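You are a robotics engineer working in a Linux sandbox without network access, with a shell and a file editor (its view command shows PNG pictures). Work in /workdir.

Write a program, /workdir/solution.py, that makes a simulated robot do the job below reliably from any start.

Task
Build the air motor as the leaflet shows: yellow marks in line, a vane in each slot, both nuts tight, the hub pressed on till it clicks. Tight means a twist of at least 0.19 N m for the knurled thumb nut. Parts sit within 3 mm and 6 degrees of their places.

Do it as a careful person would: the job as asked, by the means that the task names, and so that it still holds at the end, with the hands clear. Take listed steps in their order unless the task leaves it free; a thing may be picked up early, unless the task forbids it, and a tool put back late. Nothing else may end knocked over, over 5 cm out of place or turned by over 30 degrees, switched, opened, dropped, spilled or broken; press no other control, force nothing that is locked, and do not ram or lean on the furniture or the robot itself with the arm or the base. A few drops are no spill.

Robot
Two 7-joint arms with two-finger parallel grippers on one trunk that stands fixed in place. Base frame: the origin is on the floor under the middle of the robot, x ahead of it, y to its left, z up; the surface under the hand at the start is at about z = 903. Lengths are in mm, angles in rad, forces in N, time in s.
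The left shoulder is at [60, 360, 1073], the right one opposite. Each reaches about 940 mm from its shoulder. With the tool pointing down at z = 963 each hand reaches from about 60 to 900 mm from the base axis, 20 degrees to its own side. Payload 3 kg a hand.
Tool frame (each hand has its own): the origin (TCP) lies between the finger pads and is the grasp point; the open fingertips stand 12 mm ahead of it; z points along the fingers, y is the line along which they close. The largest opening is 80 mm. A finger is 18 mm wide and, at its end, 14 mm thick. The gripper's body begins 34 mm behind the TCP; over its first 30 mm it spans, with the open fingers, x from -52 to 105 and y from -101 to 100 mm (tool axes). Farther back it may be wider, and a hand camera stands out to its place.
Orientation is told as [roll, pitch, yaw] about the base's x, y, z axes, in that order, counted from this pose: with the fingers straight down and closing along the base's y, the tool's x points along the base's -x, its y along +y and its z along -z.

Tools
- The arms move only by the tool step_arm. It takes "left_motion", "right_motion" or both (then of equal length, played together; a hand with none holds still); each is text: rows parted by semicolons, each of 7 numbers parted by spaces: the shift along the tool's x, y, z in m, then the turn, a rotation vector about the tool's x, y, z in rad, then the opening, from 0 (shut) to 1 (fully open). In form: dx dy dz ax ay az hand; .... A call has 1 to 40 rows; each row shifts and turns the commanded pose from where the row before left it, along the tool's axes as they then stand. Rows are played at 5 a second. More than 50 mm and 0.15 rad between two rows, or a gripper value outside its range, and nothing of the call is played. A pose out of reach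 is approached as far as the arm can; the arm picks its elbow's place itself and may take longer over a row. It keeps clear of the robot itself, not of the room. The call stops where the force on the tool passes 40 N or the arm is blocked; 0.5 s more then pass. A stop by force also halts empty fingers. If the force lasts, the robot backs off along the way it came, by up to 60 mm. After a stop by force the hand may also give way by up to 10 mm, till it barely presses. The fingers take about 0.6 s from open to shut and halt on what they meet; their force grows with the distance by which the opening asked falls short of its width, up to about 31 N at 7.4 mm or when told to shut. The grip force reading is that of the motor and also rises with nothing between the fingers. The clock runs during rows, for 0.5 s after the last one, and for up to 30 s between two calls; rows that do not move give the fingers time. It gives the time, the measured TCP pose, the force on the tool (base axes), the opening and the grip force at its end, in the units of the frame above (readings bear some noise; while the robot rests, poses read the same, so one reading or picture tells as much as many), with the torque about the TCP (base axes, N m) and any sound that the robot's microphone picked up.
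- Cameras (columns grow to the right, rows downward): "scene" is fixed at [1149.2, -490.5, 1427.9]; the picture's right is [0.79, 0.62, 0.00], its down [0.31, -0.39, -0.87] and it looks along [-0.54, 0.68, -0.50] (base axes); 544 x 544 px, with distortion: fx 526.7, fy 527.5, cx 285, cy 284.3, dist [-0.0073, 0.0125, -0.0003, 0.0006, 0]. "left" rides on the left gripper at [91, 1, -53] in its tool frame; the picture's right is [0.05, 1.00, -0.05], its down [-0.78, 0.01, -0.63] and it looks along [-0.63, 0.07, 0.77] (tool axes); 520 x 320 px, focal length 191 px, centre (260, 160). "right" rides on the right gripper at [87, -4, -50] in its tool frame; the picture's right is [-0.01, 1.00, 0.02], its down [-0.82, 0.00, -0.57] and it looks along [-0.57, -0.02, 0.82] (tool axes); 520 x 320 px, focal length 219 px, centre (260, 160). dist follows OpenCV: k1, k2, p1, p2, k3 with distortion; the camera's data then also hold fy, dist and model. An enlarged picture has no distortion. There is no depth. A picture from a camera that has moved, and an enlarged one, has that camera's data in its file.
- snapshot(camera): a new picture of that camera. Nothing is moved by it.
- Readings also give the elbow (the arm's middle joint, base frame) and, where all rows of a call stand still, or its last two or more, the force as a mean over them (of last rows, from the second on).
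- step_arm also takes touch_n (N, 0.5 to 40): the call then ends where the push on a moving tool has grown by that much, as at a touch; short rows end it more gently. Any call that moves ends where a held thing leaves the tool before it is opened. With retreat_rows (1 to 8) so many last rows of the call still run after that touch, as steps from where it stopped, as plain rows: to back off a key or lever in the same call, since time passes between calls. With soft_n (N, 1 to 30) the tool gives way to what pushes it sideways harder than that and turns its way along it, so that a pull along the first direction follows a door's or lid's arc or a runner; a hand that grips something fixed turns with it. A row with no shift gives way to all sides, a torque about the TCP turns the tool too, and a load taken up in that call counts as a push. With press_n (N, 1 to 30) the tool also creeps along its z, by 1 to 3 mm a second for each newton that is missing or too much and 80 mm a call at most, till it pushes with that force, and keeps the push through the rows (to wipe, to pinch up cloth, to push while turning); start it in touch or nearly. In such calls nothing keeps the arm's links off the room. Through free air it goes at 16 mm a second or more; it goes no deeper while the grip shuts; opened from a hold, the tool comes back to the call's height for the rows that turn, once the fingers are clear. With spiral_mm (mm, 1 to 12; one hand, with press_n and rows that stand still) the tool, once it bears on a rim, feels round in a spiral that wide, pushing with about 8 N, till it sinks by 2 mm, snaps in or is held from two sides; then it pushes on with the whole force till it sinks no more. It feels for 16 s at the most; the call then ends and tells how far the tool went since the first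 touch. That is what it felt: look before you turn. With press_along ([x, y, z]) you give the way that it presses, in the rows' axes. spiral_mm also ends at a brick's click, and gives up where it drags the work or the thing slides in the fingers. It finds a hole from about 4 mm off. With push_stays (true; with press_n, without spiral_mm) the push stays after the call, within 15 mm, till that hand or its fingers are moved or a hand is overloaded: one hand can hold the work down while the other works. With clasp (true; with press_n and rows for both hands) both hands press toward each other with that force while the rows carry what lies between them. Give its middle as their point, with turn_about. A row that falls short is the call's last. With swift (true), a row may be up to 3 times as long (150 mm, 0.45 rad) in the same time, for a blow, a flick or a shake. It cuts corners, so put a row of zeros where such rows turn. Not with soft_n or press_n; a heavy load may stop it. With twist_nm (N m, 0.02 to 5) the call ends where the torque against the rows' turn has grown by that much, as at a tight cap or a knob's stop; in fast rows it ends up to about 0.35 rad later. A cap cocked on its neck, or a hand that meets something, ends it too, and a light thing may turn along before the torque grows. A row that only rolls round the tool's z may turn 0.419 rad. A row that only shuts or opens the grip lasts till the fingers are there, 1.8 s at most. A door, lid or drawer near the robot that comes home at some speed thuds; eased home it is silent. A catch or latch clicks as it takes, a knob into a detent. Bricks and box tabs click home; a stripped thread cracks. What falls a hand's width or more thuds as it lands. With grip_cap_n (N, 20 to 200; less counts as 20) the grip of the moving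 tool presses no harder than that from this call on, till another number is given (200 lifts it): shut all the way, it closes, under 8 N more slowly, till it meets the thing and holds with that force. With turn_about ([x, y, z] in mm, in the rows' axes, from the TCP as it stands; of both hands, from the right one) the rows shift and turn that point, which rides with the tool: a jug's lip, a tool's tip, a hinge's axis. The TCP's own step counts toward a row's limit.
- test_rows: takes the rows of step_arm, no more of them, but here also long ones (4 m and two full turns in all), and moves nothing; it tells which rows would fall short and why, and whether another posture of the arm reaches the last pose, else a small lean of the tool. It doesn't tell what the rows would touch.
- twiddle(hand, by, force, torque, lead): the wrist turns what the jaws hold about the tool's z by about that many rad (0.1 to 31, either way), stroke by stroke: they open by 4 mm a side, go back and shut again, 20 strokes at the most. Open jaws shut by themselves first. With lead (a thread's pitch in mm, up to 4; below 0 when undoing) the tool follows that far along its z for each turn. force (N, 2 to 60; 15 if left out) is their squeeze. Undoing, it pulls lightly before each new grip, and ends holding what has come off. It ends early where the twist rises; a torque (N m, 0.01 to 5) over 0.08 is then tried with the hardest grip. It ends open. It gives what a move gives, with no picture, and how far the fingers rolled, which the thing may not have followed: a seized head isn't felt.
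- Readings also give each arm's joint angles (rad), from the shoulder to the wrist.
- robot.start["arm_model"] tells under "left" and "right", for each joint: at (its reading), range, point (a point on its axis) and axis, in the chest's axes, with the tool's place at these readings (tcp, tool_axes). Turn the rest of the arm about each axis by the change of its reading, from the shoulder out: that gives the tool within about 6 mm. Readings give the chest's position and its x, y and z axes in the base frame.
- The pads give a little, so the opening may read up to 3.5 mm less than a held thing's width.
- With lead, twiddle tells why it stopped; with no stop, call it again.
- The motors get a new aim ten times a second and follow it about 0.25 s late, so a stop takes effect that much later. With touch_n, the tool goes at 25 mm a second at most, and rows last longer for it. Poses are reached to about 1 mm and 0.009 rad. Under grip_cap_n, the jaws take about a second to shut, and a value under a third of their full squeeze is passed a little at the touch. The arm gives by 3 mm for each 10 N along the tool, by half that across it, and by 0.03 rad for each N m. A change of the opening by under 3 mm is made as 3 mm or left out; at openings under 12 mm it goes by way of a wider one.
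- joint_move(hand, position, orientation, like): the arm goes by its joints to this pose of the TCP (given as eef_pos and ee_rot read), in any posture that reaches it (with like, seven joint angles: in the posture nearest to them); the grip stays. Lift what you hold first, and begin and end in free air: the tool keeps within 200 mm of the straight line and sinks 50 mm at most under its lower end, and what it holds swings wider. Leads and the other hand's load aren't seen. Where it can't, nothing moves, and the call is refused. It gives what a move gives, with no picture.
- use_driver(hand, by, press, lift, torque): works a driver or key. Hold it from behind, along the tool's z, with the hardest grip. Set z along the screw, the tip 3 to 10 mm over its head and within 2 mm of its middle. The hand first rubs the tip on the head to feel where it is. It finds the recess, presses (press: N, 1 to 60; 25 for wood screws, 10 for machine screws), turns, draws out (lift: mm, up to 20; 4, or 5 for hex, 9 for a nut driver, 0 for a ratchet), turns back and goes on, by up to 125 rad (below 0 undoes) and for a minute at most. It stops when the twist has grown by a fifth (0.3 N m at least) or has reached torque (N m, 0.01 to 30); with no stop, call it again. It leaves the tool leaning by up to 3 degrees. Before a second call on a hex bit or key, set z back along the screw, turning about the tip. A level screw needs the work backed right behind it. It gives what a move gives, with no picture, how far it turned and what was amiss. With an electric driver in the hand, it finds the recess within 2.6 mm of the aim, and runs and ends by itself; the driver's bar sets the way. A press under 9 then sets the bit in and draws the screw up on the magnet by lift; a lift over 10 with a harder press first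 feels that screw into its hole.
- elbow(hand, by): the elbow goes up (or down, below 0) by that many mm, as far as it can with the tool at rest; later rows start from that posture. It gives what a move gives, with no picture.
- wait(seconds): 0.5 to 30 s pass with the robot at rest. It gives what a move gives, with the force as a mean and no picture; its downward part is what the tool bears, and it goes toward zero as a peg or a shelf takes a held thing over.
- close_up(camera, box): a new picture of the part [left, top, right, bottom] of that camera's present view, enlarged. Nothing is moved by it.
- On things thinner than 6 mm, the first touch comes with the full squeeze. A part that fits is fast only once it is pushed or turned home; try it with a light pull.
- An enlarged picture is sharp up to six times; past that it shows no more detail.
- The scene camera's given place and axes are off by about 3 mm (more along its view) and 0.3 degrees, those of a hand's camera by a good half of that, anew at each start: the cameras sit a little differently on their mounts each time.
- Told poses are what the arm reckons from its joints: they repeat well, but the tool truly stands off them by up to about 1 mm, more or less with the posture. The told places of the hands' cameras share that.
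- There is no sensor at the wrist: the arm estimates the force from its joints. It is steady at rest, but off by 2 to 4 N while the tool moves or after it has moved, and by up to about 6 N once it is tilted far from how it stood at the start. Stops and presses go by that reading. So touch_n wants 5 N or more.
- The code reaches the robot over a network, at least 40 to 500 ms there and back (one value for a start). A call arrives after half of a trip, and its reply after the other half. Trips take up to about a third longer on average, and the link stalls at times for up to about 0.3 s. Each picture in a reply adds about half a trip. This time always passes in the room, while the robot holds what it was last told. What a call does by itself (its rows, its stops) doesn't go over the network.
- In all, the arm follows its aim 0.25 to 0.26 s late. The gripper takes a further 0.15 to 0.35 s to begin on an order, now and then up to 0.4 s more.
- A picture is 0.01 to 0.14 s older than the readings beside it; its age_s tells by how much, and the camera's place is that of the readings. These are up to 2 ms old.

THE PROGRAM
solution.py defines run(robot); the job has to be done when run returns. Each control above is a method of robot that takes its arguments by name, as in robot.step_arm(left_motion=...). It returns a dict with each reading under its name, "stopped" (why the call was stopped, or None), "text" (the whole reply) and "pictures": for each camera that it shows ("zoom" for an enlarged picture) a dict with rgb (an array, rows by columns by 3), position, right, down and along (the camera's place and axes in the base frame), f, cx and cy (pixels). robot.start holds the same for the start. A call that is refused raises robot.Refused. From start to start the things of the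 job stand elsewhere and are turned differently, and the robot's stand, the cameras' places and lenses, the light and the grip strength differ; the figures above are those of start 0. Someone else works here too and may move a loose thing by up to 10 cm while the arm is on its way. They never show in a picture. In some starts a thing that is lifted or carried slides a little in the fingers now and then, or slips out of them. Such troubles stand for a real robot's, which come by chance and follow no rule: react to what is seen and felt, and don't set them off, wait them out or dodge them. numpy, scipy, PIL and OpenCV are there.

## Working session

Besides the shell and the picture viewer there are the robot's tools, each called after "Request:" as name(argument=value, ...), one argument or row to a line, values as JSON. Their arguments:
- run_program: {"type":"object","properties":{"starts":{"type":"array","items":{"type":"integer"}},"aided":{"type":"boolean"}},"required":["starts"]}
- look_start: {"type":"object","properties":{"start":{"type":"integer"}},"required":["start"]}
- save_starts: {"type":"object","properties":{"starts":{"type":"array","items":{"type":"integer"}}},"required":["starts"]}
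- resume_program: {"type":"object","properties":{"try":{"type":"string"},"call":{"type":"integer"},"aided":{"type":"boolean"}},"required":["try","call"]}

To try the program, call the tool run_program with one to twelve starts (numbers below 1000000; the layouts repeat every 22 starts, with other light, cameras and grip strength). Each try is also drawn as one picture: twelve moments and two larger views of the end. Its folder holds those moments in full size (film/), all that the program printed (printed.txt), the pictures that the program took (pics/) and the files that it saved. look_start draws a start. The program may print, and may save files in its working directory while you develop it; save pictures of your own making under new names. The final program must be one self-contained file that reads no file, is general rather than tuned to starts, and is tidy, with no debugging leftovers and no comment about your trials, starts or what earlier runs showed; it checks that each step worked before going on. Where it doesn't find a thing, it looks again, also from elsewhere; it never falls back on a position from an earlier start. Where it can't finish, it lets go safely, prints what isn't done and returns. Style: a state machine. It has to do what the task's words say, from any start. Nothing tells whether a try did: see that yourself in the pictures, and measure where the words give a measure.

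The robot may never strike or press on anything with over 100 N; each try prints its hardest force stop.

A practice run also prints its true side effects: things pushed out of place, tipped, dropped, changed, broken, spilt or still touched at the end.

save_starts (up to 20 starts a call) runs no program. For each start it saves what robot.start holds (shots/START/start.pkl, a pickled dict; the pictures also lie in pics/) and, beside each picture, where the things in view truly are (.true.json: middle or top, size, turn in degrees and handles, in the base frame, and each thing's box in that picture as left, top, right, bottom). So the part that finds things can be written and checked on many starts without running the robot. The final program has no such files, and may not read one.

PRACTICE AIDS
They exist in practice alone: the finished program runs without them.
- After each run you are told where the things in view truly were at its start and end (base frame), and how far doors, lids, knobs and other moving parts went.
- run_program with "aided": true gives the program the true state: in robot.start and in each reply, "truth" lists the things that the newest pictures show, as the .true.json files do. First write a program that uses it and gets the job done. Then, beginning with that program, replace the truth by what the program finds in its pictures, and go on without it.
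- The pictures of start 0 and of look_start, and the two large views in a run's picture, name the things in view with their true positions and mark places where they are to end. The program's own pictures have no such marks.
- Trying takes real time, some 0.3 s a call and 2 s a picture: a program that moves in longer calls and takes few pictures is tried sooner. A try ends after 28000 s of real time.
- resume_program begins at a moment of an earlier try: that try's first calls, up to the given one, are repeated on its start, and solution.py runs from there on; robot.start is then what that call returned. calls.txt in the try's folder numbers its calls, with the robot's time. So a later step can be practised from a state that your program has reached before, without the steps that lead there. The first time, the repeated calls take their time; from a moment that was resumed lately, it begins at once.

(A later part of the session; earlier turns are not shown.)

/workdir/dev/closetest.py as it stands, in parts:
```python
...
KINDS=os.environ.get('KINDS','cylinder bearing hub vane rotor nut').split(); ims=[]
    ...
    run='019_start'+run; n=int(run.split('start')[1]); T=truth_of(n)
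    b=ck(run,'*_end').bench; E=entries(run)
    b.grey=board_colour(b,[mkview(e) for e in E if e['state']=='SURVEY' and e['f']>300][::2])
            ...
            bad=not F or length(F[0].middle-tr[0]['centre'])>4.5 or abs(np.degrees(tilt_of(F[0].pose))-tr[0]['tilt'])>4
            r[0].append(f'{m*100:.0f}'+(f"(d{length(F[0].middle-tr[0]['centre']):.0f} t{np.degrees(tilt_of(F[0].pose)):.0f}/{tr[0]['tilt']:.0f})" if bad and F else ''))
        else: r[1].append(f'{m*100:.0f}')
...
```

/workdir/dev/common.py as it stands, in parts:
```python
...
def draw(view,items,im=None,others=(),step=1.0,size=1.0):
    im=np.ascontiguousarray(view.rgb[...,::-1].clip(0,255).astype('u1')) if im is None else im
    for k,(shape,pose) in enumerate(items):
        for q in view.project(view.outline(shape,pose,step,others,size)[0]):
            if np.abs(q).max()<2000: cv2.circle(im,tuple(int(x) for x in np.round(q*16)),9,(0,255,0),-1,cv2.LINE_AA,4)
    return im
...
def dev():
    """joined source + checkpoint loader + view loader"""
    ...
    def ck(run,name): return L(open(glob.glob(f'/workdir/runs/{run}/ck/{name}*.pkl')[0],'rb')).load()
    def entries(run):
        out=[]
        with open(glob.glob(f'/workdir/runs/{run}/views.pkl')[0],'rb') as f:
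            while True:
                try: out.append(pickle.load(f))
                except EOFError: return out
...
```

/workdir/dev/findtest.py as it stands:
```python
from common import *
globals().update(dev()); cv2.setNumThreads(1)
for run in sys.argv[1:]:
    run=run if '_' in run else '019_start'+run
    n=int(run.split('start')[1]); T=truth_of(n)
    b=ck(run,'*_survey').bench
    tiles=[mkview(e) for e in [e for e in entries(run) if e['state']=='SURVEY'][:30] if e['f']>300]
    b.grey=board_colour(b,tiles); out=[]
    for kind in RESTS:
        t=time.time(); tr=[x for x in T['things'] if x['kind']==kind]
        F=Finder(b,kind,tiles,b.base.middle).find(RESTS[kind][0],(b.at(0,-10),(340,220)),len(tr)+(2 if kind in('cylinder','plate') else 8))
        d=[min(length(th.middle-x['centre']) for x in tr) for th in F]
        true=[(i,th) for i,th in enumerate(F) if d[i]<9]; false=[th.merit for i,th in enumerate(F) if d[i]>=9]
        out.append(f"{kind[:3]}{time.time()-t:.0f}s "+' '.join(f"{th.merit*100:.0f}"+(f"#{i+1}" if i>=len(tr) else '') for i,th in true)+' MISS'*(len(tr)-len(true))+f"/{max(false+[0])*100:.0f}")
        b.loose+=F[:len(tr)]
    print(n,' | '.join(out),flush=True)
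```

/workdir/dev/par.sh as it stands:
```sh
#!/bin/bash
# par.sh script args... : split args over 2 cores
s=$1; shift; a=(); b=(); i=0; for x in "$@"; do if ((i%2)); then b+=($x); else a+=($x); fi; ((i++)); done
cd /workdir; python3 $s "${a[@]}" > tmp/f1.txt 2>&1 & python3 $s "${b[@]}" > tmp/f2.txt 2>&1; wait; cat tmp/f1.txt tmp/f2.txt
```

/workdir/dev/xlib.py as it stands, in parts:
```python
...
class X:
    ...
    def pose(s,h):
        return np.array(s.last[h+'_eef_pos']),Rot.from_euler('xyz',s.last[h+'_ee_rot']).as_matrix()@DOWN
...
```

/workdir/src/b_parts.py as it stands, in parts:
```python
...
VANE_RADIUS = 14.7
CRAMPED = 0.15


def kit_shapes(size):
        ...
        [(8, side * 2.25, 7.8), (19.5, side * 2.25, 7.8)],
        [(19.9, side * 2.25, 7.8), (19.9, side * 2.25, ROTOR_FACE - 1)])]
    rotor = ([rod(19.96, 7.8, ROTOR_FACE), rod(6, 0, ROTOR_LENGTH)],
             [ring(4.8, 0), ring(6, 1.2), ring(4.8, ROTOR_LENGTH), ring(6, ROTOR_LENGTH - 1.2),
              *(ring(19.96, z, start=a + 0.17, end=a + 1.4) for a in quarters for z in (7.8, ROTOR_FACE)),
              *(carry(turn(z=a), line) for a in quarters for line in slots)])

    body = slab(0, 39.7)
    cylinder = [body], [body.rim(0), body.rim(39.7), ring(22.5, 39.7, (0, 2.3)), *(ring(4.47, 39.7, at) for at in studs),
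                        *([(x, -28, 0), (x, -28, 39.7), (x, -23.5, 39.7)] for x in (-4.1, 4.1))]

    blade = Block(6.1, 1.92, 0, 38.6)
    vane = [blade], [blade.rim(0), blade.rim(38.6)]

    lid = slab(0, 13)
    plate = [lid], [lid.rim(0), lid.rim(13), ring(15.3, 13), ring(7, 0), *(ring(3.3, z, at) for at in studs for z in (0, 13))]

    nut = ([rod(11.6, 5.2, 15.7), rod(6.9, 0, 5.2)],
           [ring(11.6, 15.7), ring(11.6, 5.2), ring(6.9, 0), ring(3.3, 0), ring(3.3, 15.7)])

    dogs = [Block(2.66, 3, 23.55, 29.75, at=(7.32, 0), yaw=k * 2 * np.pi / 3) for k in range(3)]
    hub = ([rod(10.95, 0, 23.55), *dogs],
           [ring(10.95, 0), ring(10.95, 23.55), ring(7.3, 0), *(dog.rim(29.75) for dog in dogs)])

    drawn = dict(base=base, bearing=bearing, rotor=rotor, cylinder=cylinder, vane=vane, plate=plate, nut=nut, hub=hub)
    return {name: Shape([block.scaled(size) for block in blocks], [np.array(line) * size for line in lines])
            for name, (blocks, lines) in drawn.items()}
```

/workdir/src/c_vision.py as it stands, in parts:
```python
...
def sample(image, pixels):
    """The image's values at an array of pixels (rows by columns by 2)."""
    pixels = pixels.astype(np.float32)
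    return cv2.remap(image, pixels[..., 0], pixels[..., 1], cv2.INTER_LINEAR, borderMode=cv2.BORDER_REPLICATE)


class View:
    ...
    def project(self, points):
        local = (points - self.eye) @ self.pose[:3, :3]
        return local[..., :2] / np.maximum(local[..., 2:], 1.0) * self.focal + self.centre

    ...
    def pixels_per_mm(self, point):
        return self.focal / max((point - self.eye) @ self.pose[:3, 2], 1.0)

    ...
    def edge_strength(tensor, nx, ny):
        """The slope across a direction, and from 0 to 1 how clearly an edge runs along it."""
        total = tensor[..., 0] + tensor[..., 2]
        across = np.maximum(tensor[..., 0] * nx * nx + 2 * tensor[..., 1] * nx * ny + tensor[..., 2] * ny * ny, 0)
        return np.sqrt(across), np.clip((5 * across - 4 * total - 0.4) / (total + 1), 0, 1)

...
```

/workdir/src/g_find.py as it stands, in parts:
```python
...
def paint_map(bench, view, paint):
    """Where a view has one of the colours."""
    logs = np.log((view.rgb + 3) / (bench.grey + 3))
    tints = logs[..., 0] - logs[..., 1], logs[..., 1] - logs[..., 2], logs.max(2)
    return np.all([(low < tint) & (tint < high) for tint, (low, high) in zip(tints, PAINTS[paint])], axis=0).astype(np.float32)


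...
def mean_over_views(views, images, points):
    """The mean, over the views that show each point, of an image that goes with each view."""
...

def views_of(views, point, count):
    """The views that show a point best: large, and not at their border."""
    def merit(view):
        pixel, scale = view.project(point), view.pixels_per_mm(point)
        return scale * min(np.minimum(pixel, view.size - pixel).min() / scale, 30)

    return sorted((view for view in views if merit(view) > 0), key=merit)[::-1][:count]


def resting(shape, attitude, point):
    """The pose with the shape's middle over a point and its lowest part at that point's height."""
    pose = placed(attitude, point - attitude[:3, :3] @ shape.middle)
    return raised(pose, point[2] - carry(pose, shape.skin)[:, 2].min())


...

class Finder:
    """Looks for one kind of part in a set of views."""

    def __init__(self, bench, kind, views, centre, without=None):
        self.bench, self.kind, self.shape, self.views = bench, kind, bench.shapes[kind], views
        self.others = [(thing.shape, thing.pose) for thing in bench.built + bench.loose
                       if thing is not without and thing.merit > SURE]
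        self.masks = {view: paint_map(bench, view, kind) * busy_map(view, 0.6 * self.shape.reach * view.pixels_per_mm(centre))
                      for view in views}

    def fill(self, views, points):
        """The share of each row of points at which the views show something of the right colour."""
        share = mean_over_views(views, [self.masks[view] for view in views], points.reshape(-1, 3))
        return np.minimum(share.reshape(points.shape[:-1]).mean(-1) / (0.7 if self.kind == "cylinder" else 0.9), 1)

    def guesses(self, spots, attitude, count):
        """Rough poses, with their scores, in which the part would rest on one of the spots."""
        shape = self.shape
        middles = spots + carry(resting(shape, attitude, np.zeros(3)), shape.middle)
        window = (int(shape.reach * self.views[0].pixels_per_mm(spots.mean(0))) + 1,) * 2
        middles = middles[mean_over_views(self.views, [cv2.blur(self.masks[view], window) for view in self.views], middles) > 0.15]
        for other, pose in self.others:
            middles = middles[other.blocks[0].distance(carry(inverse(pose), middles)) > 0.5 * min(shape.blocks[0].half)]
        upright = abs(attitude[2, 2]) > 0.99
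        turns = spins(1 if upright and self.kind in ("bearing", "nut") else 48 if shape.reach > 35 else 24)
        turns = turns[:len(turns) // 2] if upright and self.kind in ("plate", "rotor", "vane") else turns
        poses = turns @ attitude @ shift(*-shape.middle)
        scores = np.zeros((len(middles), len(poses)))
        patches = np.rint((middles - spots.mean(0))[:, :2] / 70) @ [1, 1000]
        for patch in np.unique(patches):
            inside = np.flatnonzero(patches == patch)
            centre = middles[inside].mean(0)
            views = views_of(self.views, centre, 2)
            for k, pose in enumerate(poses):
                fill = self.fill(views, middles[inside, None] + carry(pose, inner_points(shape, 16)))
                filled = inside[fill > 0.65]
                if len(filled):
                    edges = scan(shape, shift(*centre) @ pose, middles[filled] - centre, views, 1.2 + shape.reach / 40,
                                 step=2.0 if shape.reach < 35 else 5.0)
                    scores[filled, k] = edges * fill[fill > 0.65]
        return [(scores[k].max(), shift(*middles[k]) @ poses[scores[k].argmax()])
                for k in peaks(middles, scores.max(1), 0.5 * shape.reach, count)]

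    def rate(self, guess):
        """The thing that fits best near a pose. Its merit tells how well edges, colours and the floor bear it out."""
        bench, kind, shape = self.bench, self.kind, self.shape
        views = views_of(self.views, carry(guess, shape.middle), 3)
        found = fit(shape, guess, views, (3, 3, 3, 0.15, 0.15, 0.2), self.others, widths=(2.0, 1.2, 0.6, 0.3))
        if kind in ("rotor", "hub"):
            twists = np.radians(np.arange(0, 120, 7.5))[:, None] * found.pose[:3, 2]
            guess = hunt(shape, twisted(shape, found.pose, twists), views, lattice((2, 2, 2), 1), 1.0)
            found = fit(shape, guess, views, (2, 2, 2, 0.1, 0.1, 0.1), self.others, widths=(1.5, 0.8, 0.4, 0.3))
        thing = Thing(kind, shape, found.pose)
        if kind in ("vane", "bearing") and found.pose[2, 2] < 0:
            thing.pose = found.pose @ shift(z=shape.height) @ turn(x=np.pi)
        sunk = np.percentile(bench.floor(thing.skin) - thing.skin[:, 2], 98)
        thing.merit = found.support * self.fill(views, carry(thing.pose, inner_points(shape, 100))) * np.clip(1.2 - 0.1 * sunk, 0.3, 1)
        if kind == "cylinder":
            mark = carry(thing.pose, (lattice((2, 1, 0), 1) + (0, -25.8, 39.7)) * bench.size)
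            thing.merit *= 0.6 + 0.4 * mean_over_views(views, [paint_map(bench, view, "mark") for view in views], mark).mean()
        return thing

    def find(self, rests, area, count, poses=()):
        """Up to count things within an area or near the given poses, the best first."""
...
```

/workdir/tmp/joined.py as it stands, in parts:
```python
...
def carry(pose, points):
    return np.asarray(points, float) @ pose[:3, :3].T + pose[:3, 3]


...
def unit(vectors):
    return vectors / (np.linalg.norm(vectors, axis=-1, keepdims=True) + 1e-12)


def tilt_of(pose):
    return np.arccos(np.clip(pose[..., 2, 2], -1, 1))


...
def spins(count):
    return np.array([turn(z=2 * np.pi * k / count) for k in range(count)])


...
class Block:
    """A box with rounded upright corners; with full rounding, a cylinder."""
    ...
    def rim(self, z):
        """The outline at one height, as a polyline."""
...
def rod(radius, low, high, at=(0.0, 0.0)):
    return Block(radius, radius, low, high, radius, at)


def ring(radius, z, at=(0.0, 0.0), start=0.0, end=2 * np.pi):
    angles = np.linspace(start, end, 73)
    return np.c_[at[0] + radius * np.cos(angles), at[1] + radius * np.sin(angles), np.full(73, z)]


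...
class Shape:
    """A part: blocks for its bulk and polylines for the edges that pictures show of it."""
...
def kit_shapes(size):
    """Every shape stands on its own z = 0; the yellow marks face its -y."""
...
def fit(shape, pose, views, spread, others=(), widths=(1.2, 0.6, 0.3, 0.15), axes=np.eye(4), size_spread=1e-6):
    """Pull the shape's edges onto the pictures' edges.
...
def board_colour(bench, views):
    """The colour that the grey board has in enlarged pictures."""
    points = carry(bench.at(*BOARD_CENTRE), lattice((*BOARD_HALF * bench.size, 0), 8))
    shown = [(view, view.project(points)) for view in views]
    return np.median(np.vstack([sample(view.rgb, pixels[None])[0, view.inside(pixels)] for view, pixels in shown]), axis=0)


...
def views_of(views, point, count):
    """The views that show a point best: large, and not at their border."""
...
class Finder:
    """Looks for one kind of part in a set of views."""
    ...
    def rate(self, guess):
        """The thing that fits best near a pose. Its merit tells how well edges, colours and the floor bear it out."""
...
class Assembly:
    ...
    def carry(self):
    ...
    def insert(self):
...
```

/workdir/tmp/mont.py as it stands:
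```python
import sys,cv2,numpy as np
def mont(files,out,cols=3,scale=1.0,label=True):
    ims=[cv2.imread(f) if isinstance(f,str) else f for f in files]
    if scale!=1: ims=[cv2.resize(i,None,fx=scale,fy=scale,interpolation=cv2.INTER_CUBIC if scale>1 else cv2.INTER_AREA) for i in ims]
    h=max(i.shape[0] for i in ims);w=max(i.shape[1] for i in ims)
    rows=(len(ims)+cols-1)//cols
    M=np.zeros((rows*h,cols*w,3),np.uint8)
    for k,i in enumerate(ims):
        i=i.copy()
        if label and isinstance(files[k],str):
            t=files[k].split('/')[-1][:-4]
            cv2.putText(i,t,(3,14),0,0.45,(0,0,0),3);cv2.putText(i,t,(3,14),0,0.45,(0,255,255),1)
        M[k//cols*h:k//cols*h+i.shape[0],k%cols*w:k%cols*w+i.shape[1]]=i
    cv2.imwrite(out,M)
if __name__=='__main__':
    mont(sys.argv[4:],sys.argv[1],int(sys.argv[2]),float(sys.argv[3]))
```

View /workdir/tmp/m.png

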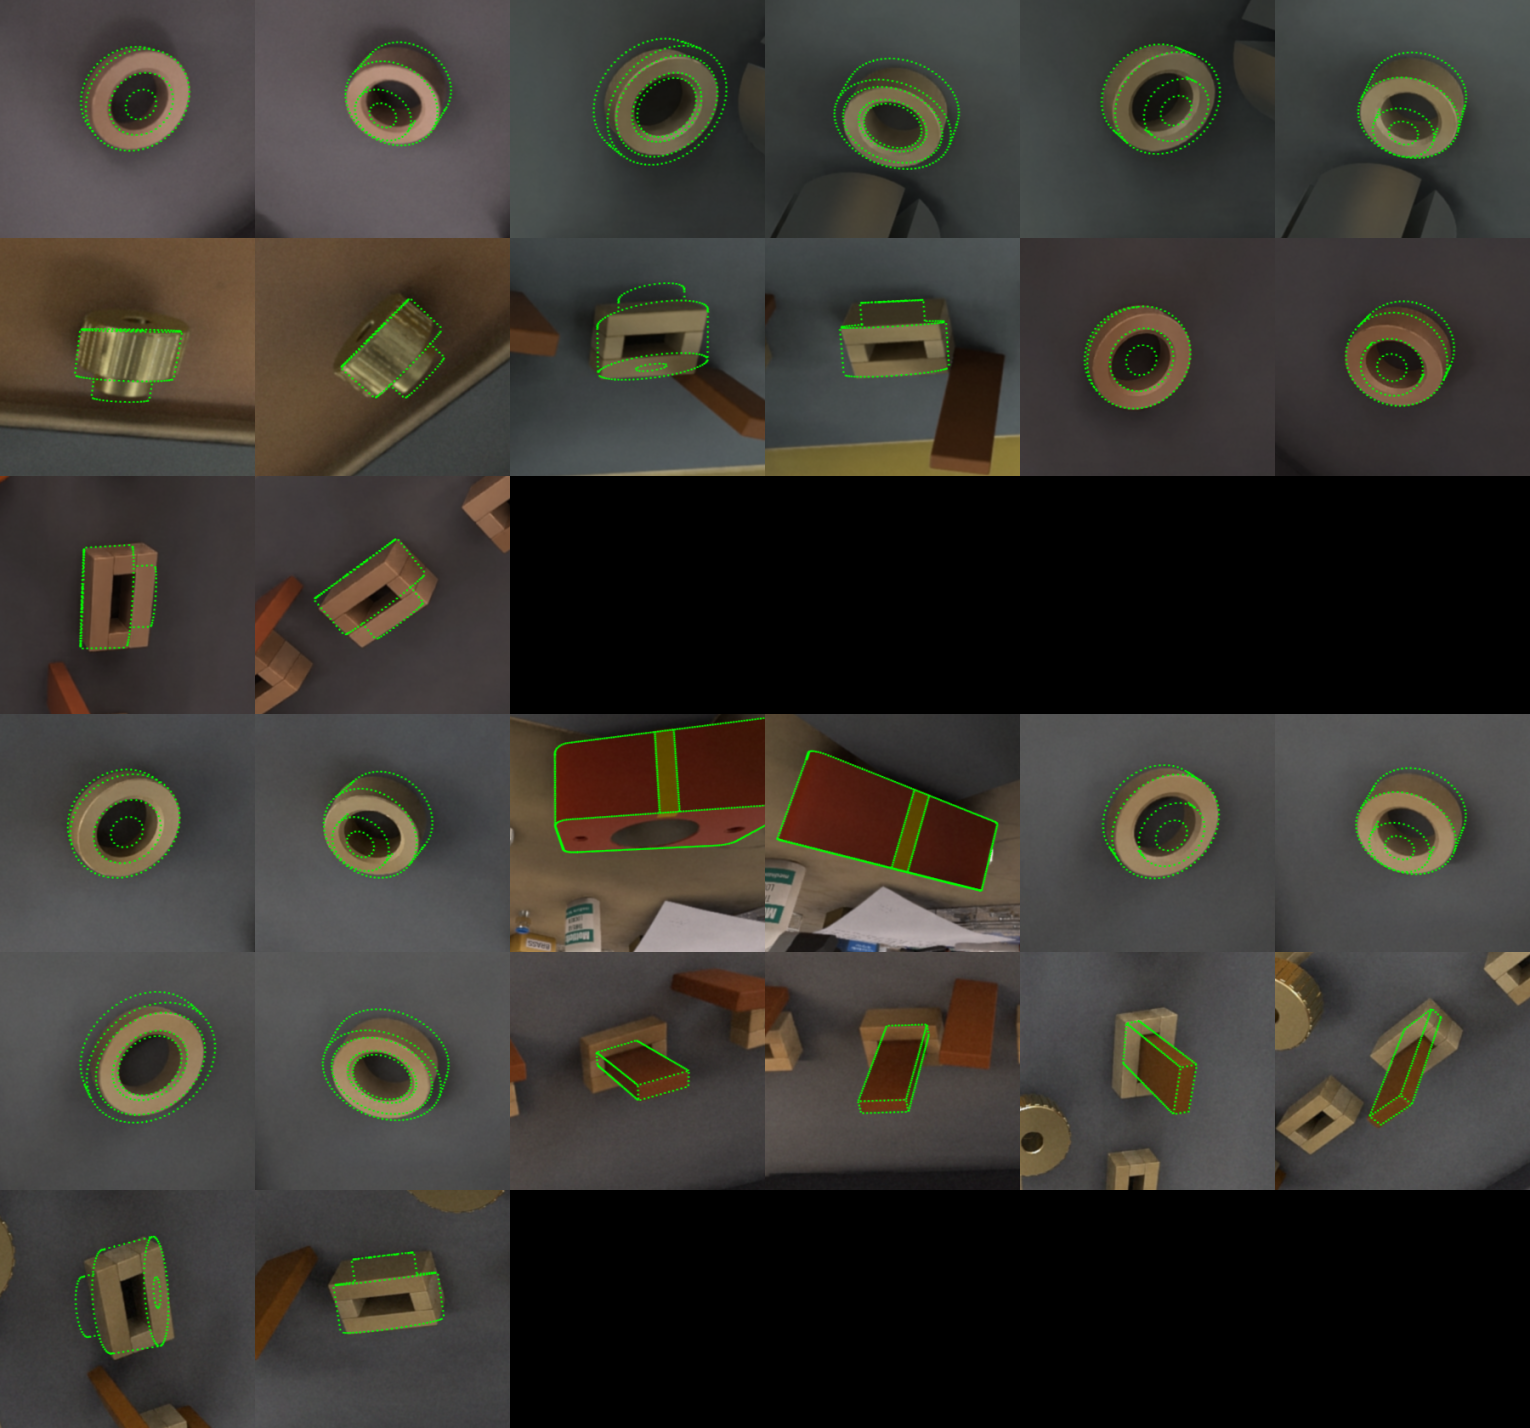

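```bash
cd /workdir && python3 - <<'EOF'
p='src/b_parts.py'; s=open(p).read()
s=s.replace('''    cylinder = [body], [body.rim(0), body.rim(39.7), ring(22.5, 39.7, (0, 2.3)), *(ring(4.47, 39.7, at) for at in studs),
''','''    faces = [line for z in (0, 39.7) for line in (body.rim(z), ring(22.5, z, (0, 2.3)), *(ring(4.47, z, at) for at in studs))]
    cylinder = [body], [*faces,
''').replace('''[*faces,
                        *([(x''','''[*faces, *([(x''')
s=s.replace('''    nut = ([rod(11.6, 5.2, 15.7), rod(6.9, 0, 5.2)],
           [ring(11.6, 15.7), ring(11.6, 5.2), ring(6.9, 0), ring(3.3, 0), ring(3.3, 15.7)])''','''    knurl = [carry(spin, [(11.6, 0, 6), (11.6, 0, 15)]) for spin in spins(17)]
    nut = ([rod(11.6, 5.2, 15.7), rod(6.9, 0, 5.2)],
           [ring(11.6, 15.7), ring(11.6, 5.2), ring(6.9, 0), ring(3.3, 0), ring(3.3, 15.7), *knurl])''')
s=s.replace('''CRAMPED = 0.15
''','''CRAMPED = 0.15
VANE_HOLDER = Shape([Block(9, 5, 0, 11)])
''')
open(p,'w').write(s)
p='src/g_find.py'; s=open(p).read()
s=s.replace('''(0.7 if self.kind == "cylinder" else 0.9)''','''(0.7 if self.kind in ("cylinder", "vane") else 0.9)''')
s=s.replace('''        found = fit(shape, guess, views, (3, 3, 3, 0.15, 0.15, 0.2), self.others, widths''','''        others = self.others + [(VANE_HOLDER, guess)] * int(kind == "vane" and tilt_of(guess) < 0.3)
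        found = fit(shape, guess, views, (3, 3, 3, 0.15, 0.15, 0.2), others, widths''').replace("(2, 2, 2, 0.1, 0.1, 0.1), self.others,","(2, 2, 2, 0.1, 0.1, 0.1), others,")
s=s.replace('''            thing.merit *= 0.6 + 0.4 * mean_over_views(views, [paint_map(bench, view, "mark") for view in views], mark).mean()''','''            yellow = mean_over_views(views, [paint_map(bench, view, "mark") for view in views], mark).mean()
            thing.merit *= 0.75 + 0.25 * yellow if tilt_of(thing.pose) < 2 else 0.87''')
open(p,'w').write(s)
EOF
rm tmp/c11*.png; KINDS="cylinder vane nut" dev/par.sh dev/closetest.py 1100 1102 1104 1105 1107 1108 1111 1112 1116 1117 1118 1121; dev/par.sh dev/findtest.py 1100 1102 1104 1105 1107 1108 1111 1112 1116 1117 1118 1121
```

```text
1100 cyl1s 88/ | van0s 88 92 90 88/28 | nut0s 76 78/53 38
1104 cyl1s 80/ | van0s 90 91 85 94/ | nut0s 75 75/28 28 26
1107 van0s 92 94 85 92/29 24 17 | nut1s 49(d3 t102/90) 77/3 56
1111 cyl1s 84/ | van0s 90 86 95 94/48 45 | nut1s 58 75/25 58
1116 cyl1s 88/ | van0s 93 87 89 86/0 | nut1s 77 67/45
1118 cyl1s 90/ | van0s 95 89 91 84/0 11 | nut0s 73 76/51 58
1102 cyl1s 82/ | van0s 95 93 96 90/21 0 40 | nut0s 73 72/0 59
1105 cyl1s 92/ | van0s 90 91 89 83/ | nut0s 70 82/0 55
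1108 cyl1s 74/ | van0s 89 89 63 77/ | nut1s 62 67/49 48
1112 cyl1s 88/ | van1s 91 86 92 94/34 | nut0s 62 86/14 0
1117 cyl1s 87/ | van0s 91 85 88 87/43 | nut1s 82 84/50
1121 cyl1s 66/ | van0s 93 94 93 86/18 20 | nut1s 82 68/47
1100 cyl1s 90/13 | pla4s 84/42 | bea2s 87 82 39#4/48 | hub5s 63 8#7/28 | van1s 69 61 61 61/46 | rot14s 56/47 | nut7s 63 57/50
1104 cyl2s  MISS/30 | pla4s  MISS/46 | bea3s 78 77/41 | hub5s 55/30 | van1s 74 71 62 54#5/59 | rot16s 67/44 | nut9s 66 31#9/43
1107 cyl3s 87/16 | pla5s  MISS/53 | bea3s 82 79/40 | hub3s 64/7 | van3s 64 62 61 36#10/53 | rot14s 70/49 | nut7s 48 25#9/64
1111 cyl2s 88/16 | pla4s 83/35 | bea3s 82 81/48 | hub2s 62/23 | van1s 78 64 64 54/49 | rot15s 70/36 | nut6s 69 41#3/43
1116 cyl2s 90/9 | pla5s 87/39 | bea3s 77 73/31 | hub4s 59/56 | van3s 82 74 71 56/51 | rot16s 72/49 | nut7s 66 56/43
1118 cyl2s 74/13 | pla4s 91/32 | bea2s 82 78/30 | hub5s 59/5 | van2s 77 77 68 51#5/54 | rot13s 73/28 | nut7s 57 55 35#6/49
1102 cyl2s 88/13 | pla4s 85/35 | bea2s 86 86/43 | hub4s 66/42 | van3s 73 65 59 48/36 | rot14s 67/50 | nut6s 66 54/51
1105 cyl2s 61/17 | pla4s 92/29 | bea3s 83 66/43 | hub5s 58/37 | van2s 81 78 70 67#5/68 | rot22s 69/42 | nut7s 74 50#4/54
1108 cyl2s 78/12 | pla4s 91/54 | bea2s 74 70/40 | hub2s 67/15 | van2s 79 72 64 51/39 | rot15s 65/47 | nut8s 51 35#8/49
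1112 cyl2s 95/12 | pla4s 89/37 | bea3s 85 78/42 | hub5s 53/17 | van1s 80 77 63 53/23 | rot14s 71/32 | nut7s 70 67/53
1117 cyl2s 93/10 | pla5s 91/31 | bea2s 86 86/37 | hub5s 67/36 | van2s 83 74 69 50#5/54 | rot15s 67/41 | nut7s 60 52#3 31#8/56
1121 cyl2s 91/16 | pla4s 78/21 | bea3s 86 81/41 | hub4s 67/59 | van2s 78 75 72 69/46 | rot19s 68/48 | nut7s 62 49#3/51
```

```bash
cd /workdir && sed -i "s/^    b=ck(run,'\*_end').bench; E=entries(run)/&; b.shapes=kit_shapes(b.size)/" dev/closetest.py && sed -i "s/^    b=ck(run,'\*_survey').bench/&; b.shapes=kit_shapes(b.size)/" dev/findtest.py && KINDS="cylinder nut" dev/par.sh dev/closetest.py 1100 1102 1104 1105 1107 1108 1111 1112 1116 1117 1118 1121
cat > tmp/crops.py <<'EOF'
import sys; sys.path.insert(0,'/workdir/dev')
from common import *
globals().update(dev())
ims=[]
for a in sys.argv[1:]:
    n,kind,i=a.split(':'); run=f'019_start{n}'; b=ck(run,'*_end').bench; b.shapes=kit_shapes(b.size)
    tiles=[mkview(e) for e in entries(run) if e['state']=='SURVEY' and e['f']>300]
    b.grey=board_colour(b,tiles)
    th=[t for t in b.loose if t.kind==kind][int(i)]; b.loose=[]
    F=Finder(b,kind,tiles,b.base.middle)
    for v in views_of(tiles,th.middle,2):
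        ims+=[draw(v,[(th.shape,th.pose)]),np.dstack([F.masks[v]*255]*3).astype('u1')]
    print(a,F.rate(th.pose).merit)
mont(ims,'tmp/m.png',4,.7)
EOF
python3 tmp/crops.py 1104:cylinder:0 1104:plate:0 1107:plate:0 1107:vane:2
```

```text
1100 cyl1s 88/ | nut0s 68 70/48 37
1104 cyl1s 80/ | nut0s 75 69/26 20 27
1107 nut0s 61(d3 t102/90) 64/3 52
1111 cyl1s 84/ | nut0s 63 66/23 47
1116 cyl1s 88/ | nut1s 63 59/41
1118 cyl1s 90/ | nut0s 65 69/47 46
1102 cyl2s 82/ | nut1s 66 63/0 52
1105 cyl1s 92/ | nut0s 64 81/0 51
1108 cyl1s 74/ | nut1s 48 73/43 41
1112 cyl1s 88/ | nut0s 53 81/15 0
1117 cyl1s 87/ | nut0s 74 87/46
1121 cyl1s 66/ | nut0s 74 59/45
1104:cylinder:0 0.8152355297847752
1104:plate:0 0.8834559909951384
1107:plate:0 0.8695680245766894
1107:vane:2 0.6651615460711839
```

View /workdir/tmp/m.png

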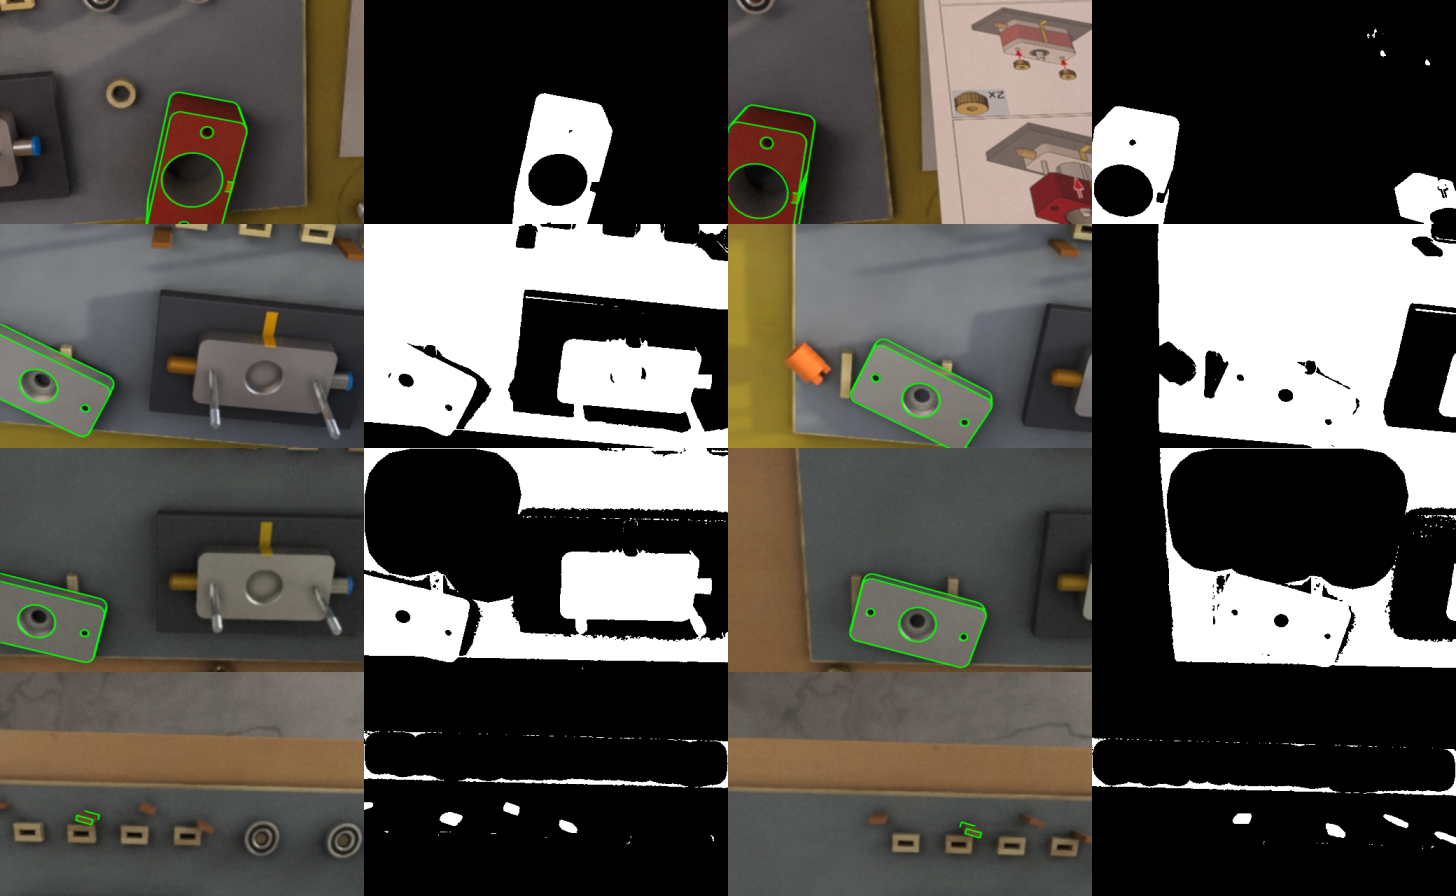

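```bash
cd /workdir && python3 - <<'EOF'
p='src/b_parts.py'; s=open(p).read()
s=s.replace('''    knurl = [carry(spin, [(11.6, 0, 6), (11.6, 0, 15)]) for spin in spins(17)]
''','').replace(", *knurl])","])")
open(p,'w').write(s)
p='src/g_find.py'; s=open(p).read()
a=s.index('def views_of('); b=s.index('def resting(')
s=s[:a]+s[b:]
s=s.replace('''    def fill(self, views, points):''','''    def ranking(self, points):
        """For each point, the views' numbers in the order of how large and how whole they show a part there."""
        merits = []
        for view in self.views:
            pixels, scale = view.project(points), view.pixels_per_mm(points)
            merits.append(np.minimum(np.minimum(pixels, view.size - pixels).min(-1), scale * self.shape.reach))
        return np.argsort(merits, axis=0)[::-1].T

    def fill(self, views, points):''')
s=s.replace('''        patches = np.rint((middles - spots.mean(0))[:, :2] / 70) @ [1, 1000]
        for patch in np.unique(patches):
            inside = np.flatnonzero(patches == patch)
            centre = middles[inside].mean(0)
            views = views_of(self.views, centre, 2)
''','''        patches = np.c_[self.ranking(middles)[:, :2], np.rint((middles - spots.mean(0))[:, :2] / 130)].astype(int)
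        for patch in np.unique(patches, axis=0):
            inside = np.flatnonzero((patches == patch).all(1))
            centre, views = middles[inside].mean(0), [self.views[k] for k in patch[:2]]
''')
s=s.replace("views = views_of(self.views, carry(guess, shape.middle), 3)","views = [self.views[k] for k in self.ranking(carry(guess, shape.middle))[:3]]")
s=s.replace('''        return thing

    def find(''','''        if kind == "nut":
            thing.knurl = np.mean([ribbing(view, thing.pose, shape.blocks[0]) for view in views[:2]])
        return thing

    def find(''')
s=s.replace('''class Finder:''','''def ribbing(view, pose, block):
    """From 0 to 1, how clearly the near side of a rod shows ribs along its axis."""
    points = np.vstack([carry(pose, ring(block.radius, z)) for z in np.linspace(block.low + 2.5, block.high - 2.5, 3)])
    outward = np.tile(ring(1, 0) @ pose[:3, :3].T, (3, 1))
    facing = np.maximum((outward * unit(view.eye - points)).sum(1), 0) ** 2
    pixels = view.project(points)
    run = unit(view.project(points + pose[:3, 2]) - pixels)
    tensor = sample(cv2.blur(view.tensor, (5, 5)), pixels[None])[0]
    return np.average(view.edge_strength(tensor, run[:, 1], -run[:, 0])[1], weights=facing + 1e-9)


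class Finder:''')
open(p,'w').write(s)
p='src/c_vision.py'; s=open(p).read()
s=s.replace("return self.focal / max((point - self.eye) @ self.pose[:3, 2], 1.0)","return self.focal / np.maximum((point - self.eye) @ self.pose[:3, 2], 1.0)")
open(p,'w').write(s)
p='dev/closetest.py'; s=open(p).read()
s=s.replace("f'{m*100:.0f}'","f'{m*100:.0f}'+(f'k{F[0].knurl*100:.0f}' if F and hasattr(F[0],'knurl') else '')")
open(p,'w').write(s)
p='dev/findtest.py'; s=open(p).read()
s=s.replace("        b.loose+=","        if kind=='nut' and hasattr(F[0],'knurl'): out.append(' '.join(f\"{'*'*(x<9)}{t.merit*100:.0f}k{t.knurl*100:.0f}\" for x,t in zip(d,F)))\n        b.loose+=")
open(p,'w').write(s)
EOF
KINDS="nut" dev/par.sh dev/closetest.py 1100 1102 1104 1105 1107 1108 1111 1112 1116 1117 1118 1121; dev/par.sh dev/findtest.py 1100 1102 1104 1105 1107 1108 1111 1112 1116 1117 1118 1121
```

```text
1100 nut1s 76k12 78k21/53k1 38k9
1104 nut0s 75k37 75k16/28k7 24k1 29k1
1107 nut0s 49k44(d3 t102/90) 77k2/3k0 56k2
1111 nut0s 58k55 75k11/25k6 58k9
1116 nut0s 77k4 67k5/45k3
1118 nut1s 73k6 76k11/51k3 58k10
1102 nut0s 73k12 72k6/0 59k1
1105 nut1s 70k12 82k49/0 55k2
1108 nut1s 62k2 67k40/49k1 48k7
1112 nut1s 62k11 86k25/14k0 0
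1117 nut1s 82k11 84k75/50k6
1121 nut0s 82k11 68k10/47k2
1100 cyl2s 90/11 | pla6s 84/40 | bea3s 85 82/48 | hub5s 63 8#7/28 | van2s 69 61 60 58/40 | rot22s 56/47 | nut9s 63 56/50 | *63k1 *56k1 50k6 38k0 38k9 38k13 36k15 32k16 30k1 30k0
1104 cyl2s 82/13 | pla7s 88/48 | bea3s 78 77/38 | hub4s 55 6#4/14 | van2s 74 71 62 54/37 | rot23s 67/39 | nut7s 70 37#5/45 | *70k0 45k13 43k0 38k1 *37k56 35k1 34k12 33k7 32k12 30k2
1107 cyl2s 87/11 | pla6s 87/47 | bea3s 82 79/37 | hub3s 64/7 | van3s 65 61 56 36#7/42 | rot22s 68/42 | nut6s 49 25#9/59 | 59k19 *49k0 44k3 43k12 38k12 34k0 34k14 30k6 *25k14 23k2
1111 cyl2s 89/17 | pla5s 83/31 | bea3s 82 81/48 | hub2s 62/23 | van1s 78 64 64 54/49 | rot21s 71/40 | nut7s 69 44#3/45 | *69k0 45k14 *44k50 43k12 39k12 35k7 33k16 32k0 31k0 31k1
1116 cyl2s 87/11 | pla7s 88/30 | bea3s 78 72/31 | hub5s 59/52 | van3s 82 74 71 56/51 | rot24s 72/49 | nut6s 66 56/43 | *66k0 *56k1 43k17 39k2 34k0 30k3 30k10 29k8 28k0 27k1
1118 cyl3s 74/13 | pla5s 91/32 | bea3s 83 78/29 | hub4s 59/8 | van2s 77 74 68 53#5/54 | rot19s 73/29 | nut7s 57 56/49 | *57k1 *56k0 49k10 46k5 36k12 32k1 30k0 29k0 28k14 25k16
1102 cyl3s 88/18 | pla6s 85/32 | bea3s 86 86/43 | hub4s 66/27 | van3s 73 66 59 46/26 | rot22s 67/49 | nut6s 66 54/50 | *66k1 *54k0 50k5 40k11 37k13 34k1 33k15 29k1 27k0 26k16
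1105 cyl2s 65/14 | pla6s 92/30 | bea3s 84 66/43 | hub5s 58/43 | van2s 81 76 70 39#6/67 | rot28s 69/35 | nut7s 74 50#3/54 | *74k1 54k5 *50k56 47k13 36k14 33k48 31k0 31k12 31k0 30k17
1108 cyl3s 78/12 | pla5s 91/31 | bea3s 75 70/40 | hub2s 67/14 | van2s 79 72 64 51/39 | rot20s 65/48 | nut7s 51 35#8/46 | *51k0 46k0 46k0 42k2 39k0 39k13 38k1 *35k50 35k8 32k0
1112 cyl2s 95/9 | pla6s 89/32 | bea3s 85 80/42 | hub5s 53/14 | van1s 80 77 63 53/23 | rot21s 72/33 | nut7s 70 67/53 | *70k5 *67k0 53k2 50k0 46k0 43k2 42k19 41k0 39k12 37k11
1117 cyl3s 93/10 | pla6s 91/24 | bea3s 86 86/37 | hub5s 63/36 | van2s 84 74 69 50#5/54 | rot22s 66/36 | nut7s 60 52/51 | *60k0 *52k64 51k12 50k6 34k9 34k50 31k0 31k1 31k11 31k0
1121 cyl2s 90/16 | pla6s 78/23 | bea3s 86 81/41 | hub5s 67/28 | van2s 78 75 72 69/56 | rot26s 67/41 | nut7s 62 48#4/53 | *62k1 53k14 51k6 *48k0 39k0 39k0 37k0 37k1 35k12 32k3
```

```bash
cd /workdir && grep -h -o "heard: .*" runs/01[4-8]*/log.txt | cut -c1-40 | sort | uniq -c; grep -h -A3 "^== tighten" runs/017_start1/log.txt | cut -c1-420; grep -h "#254" runs/017_start1/log.txt | cut -c1-520
```

```text
      2 heard: snap
== tighten (nut 1) call 249 cpu 2
  #250 519s twid r 1r {'hand': 'right', 'by': 31, 'lead': 1.0, 'torque': 0.3} p[ 702.  -272.7 1001.2] F[ 0.5 -0.2 -0.5] T[ 0.21 -0.28  0.11] w33.0 q[-0.14  1.77  1.68] fingers rolled: 18.5 / strokes: 7
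TWIDDLE 15.422990382528724 None
  #252 580s twid r 1r {'hand': 'right', 'by': 31, 'lead': 1.0, 'torque': 0.3} p[ 702.  -273.3  998.9] F[ 2.  -1.   0.4] T[ 0.07 -0.1   0.26] w33.0 q[-0.16  1.78  1.69] fingers rolled: 15.708 / strokes: 6
  #254 607s twid r 1r {'hand': 'right', 'by': 31, 'lead': 1.0, 'torque': 0.3} p[ 702.2 -273.3  999. ] F[ 1.9 -0.3 -0.5] T[0.2  0.18 0.23] w33.9 q[-0.09  1.77  1.2 ] fingers rolled: 2.67 / strokes: 3 / stopped: the twist at the wrist rose to the torque asked for
```

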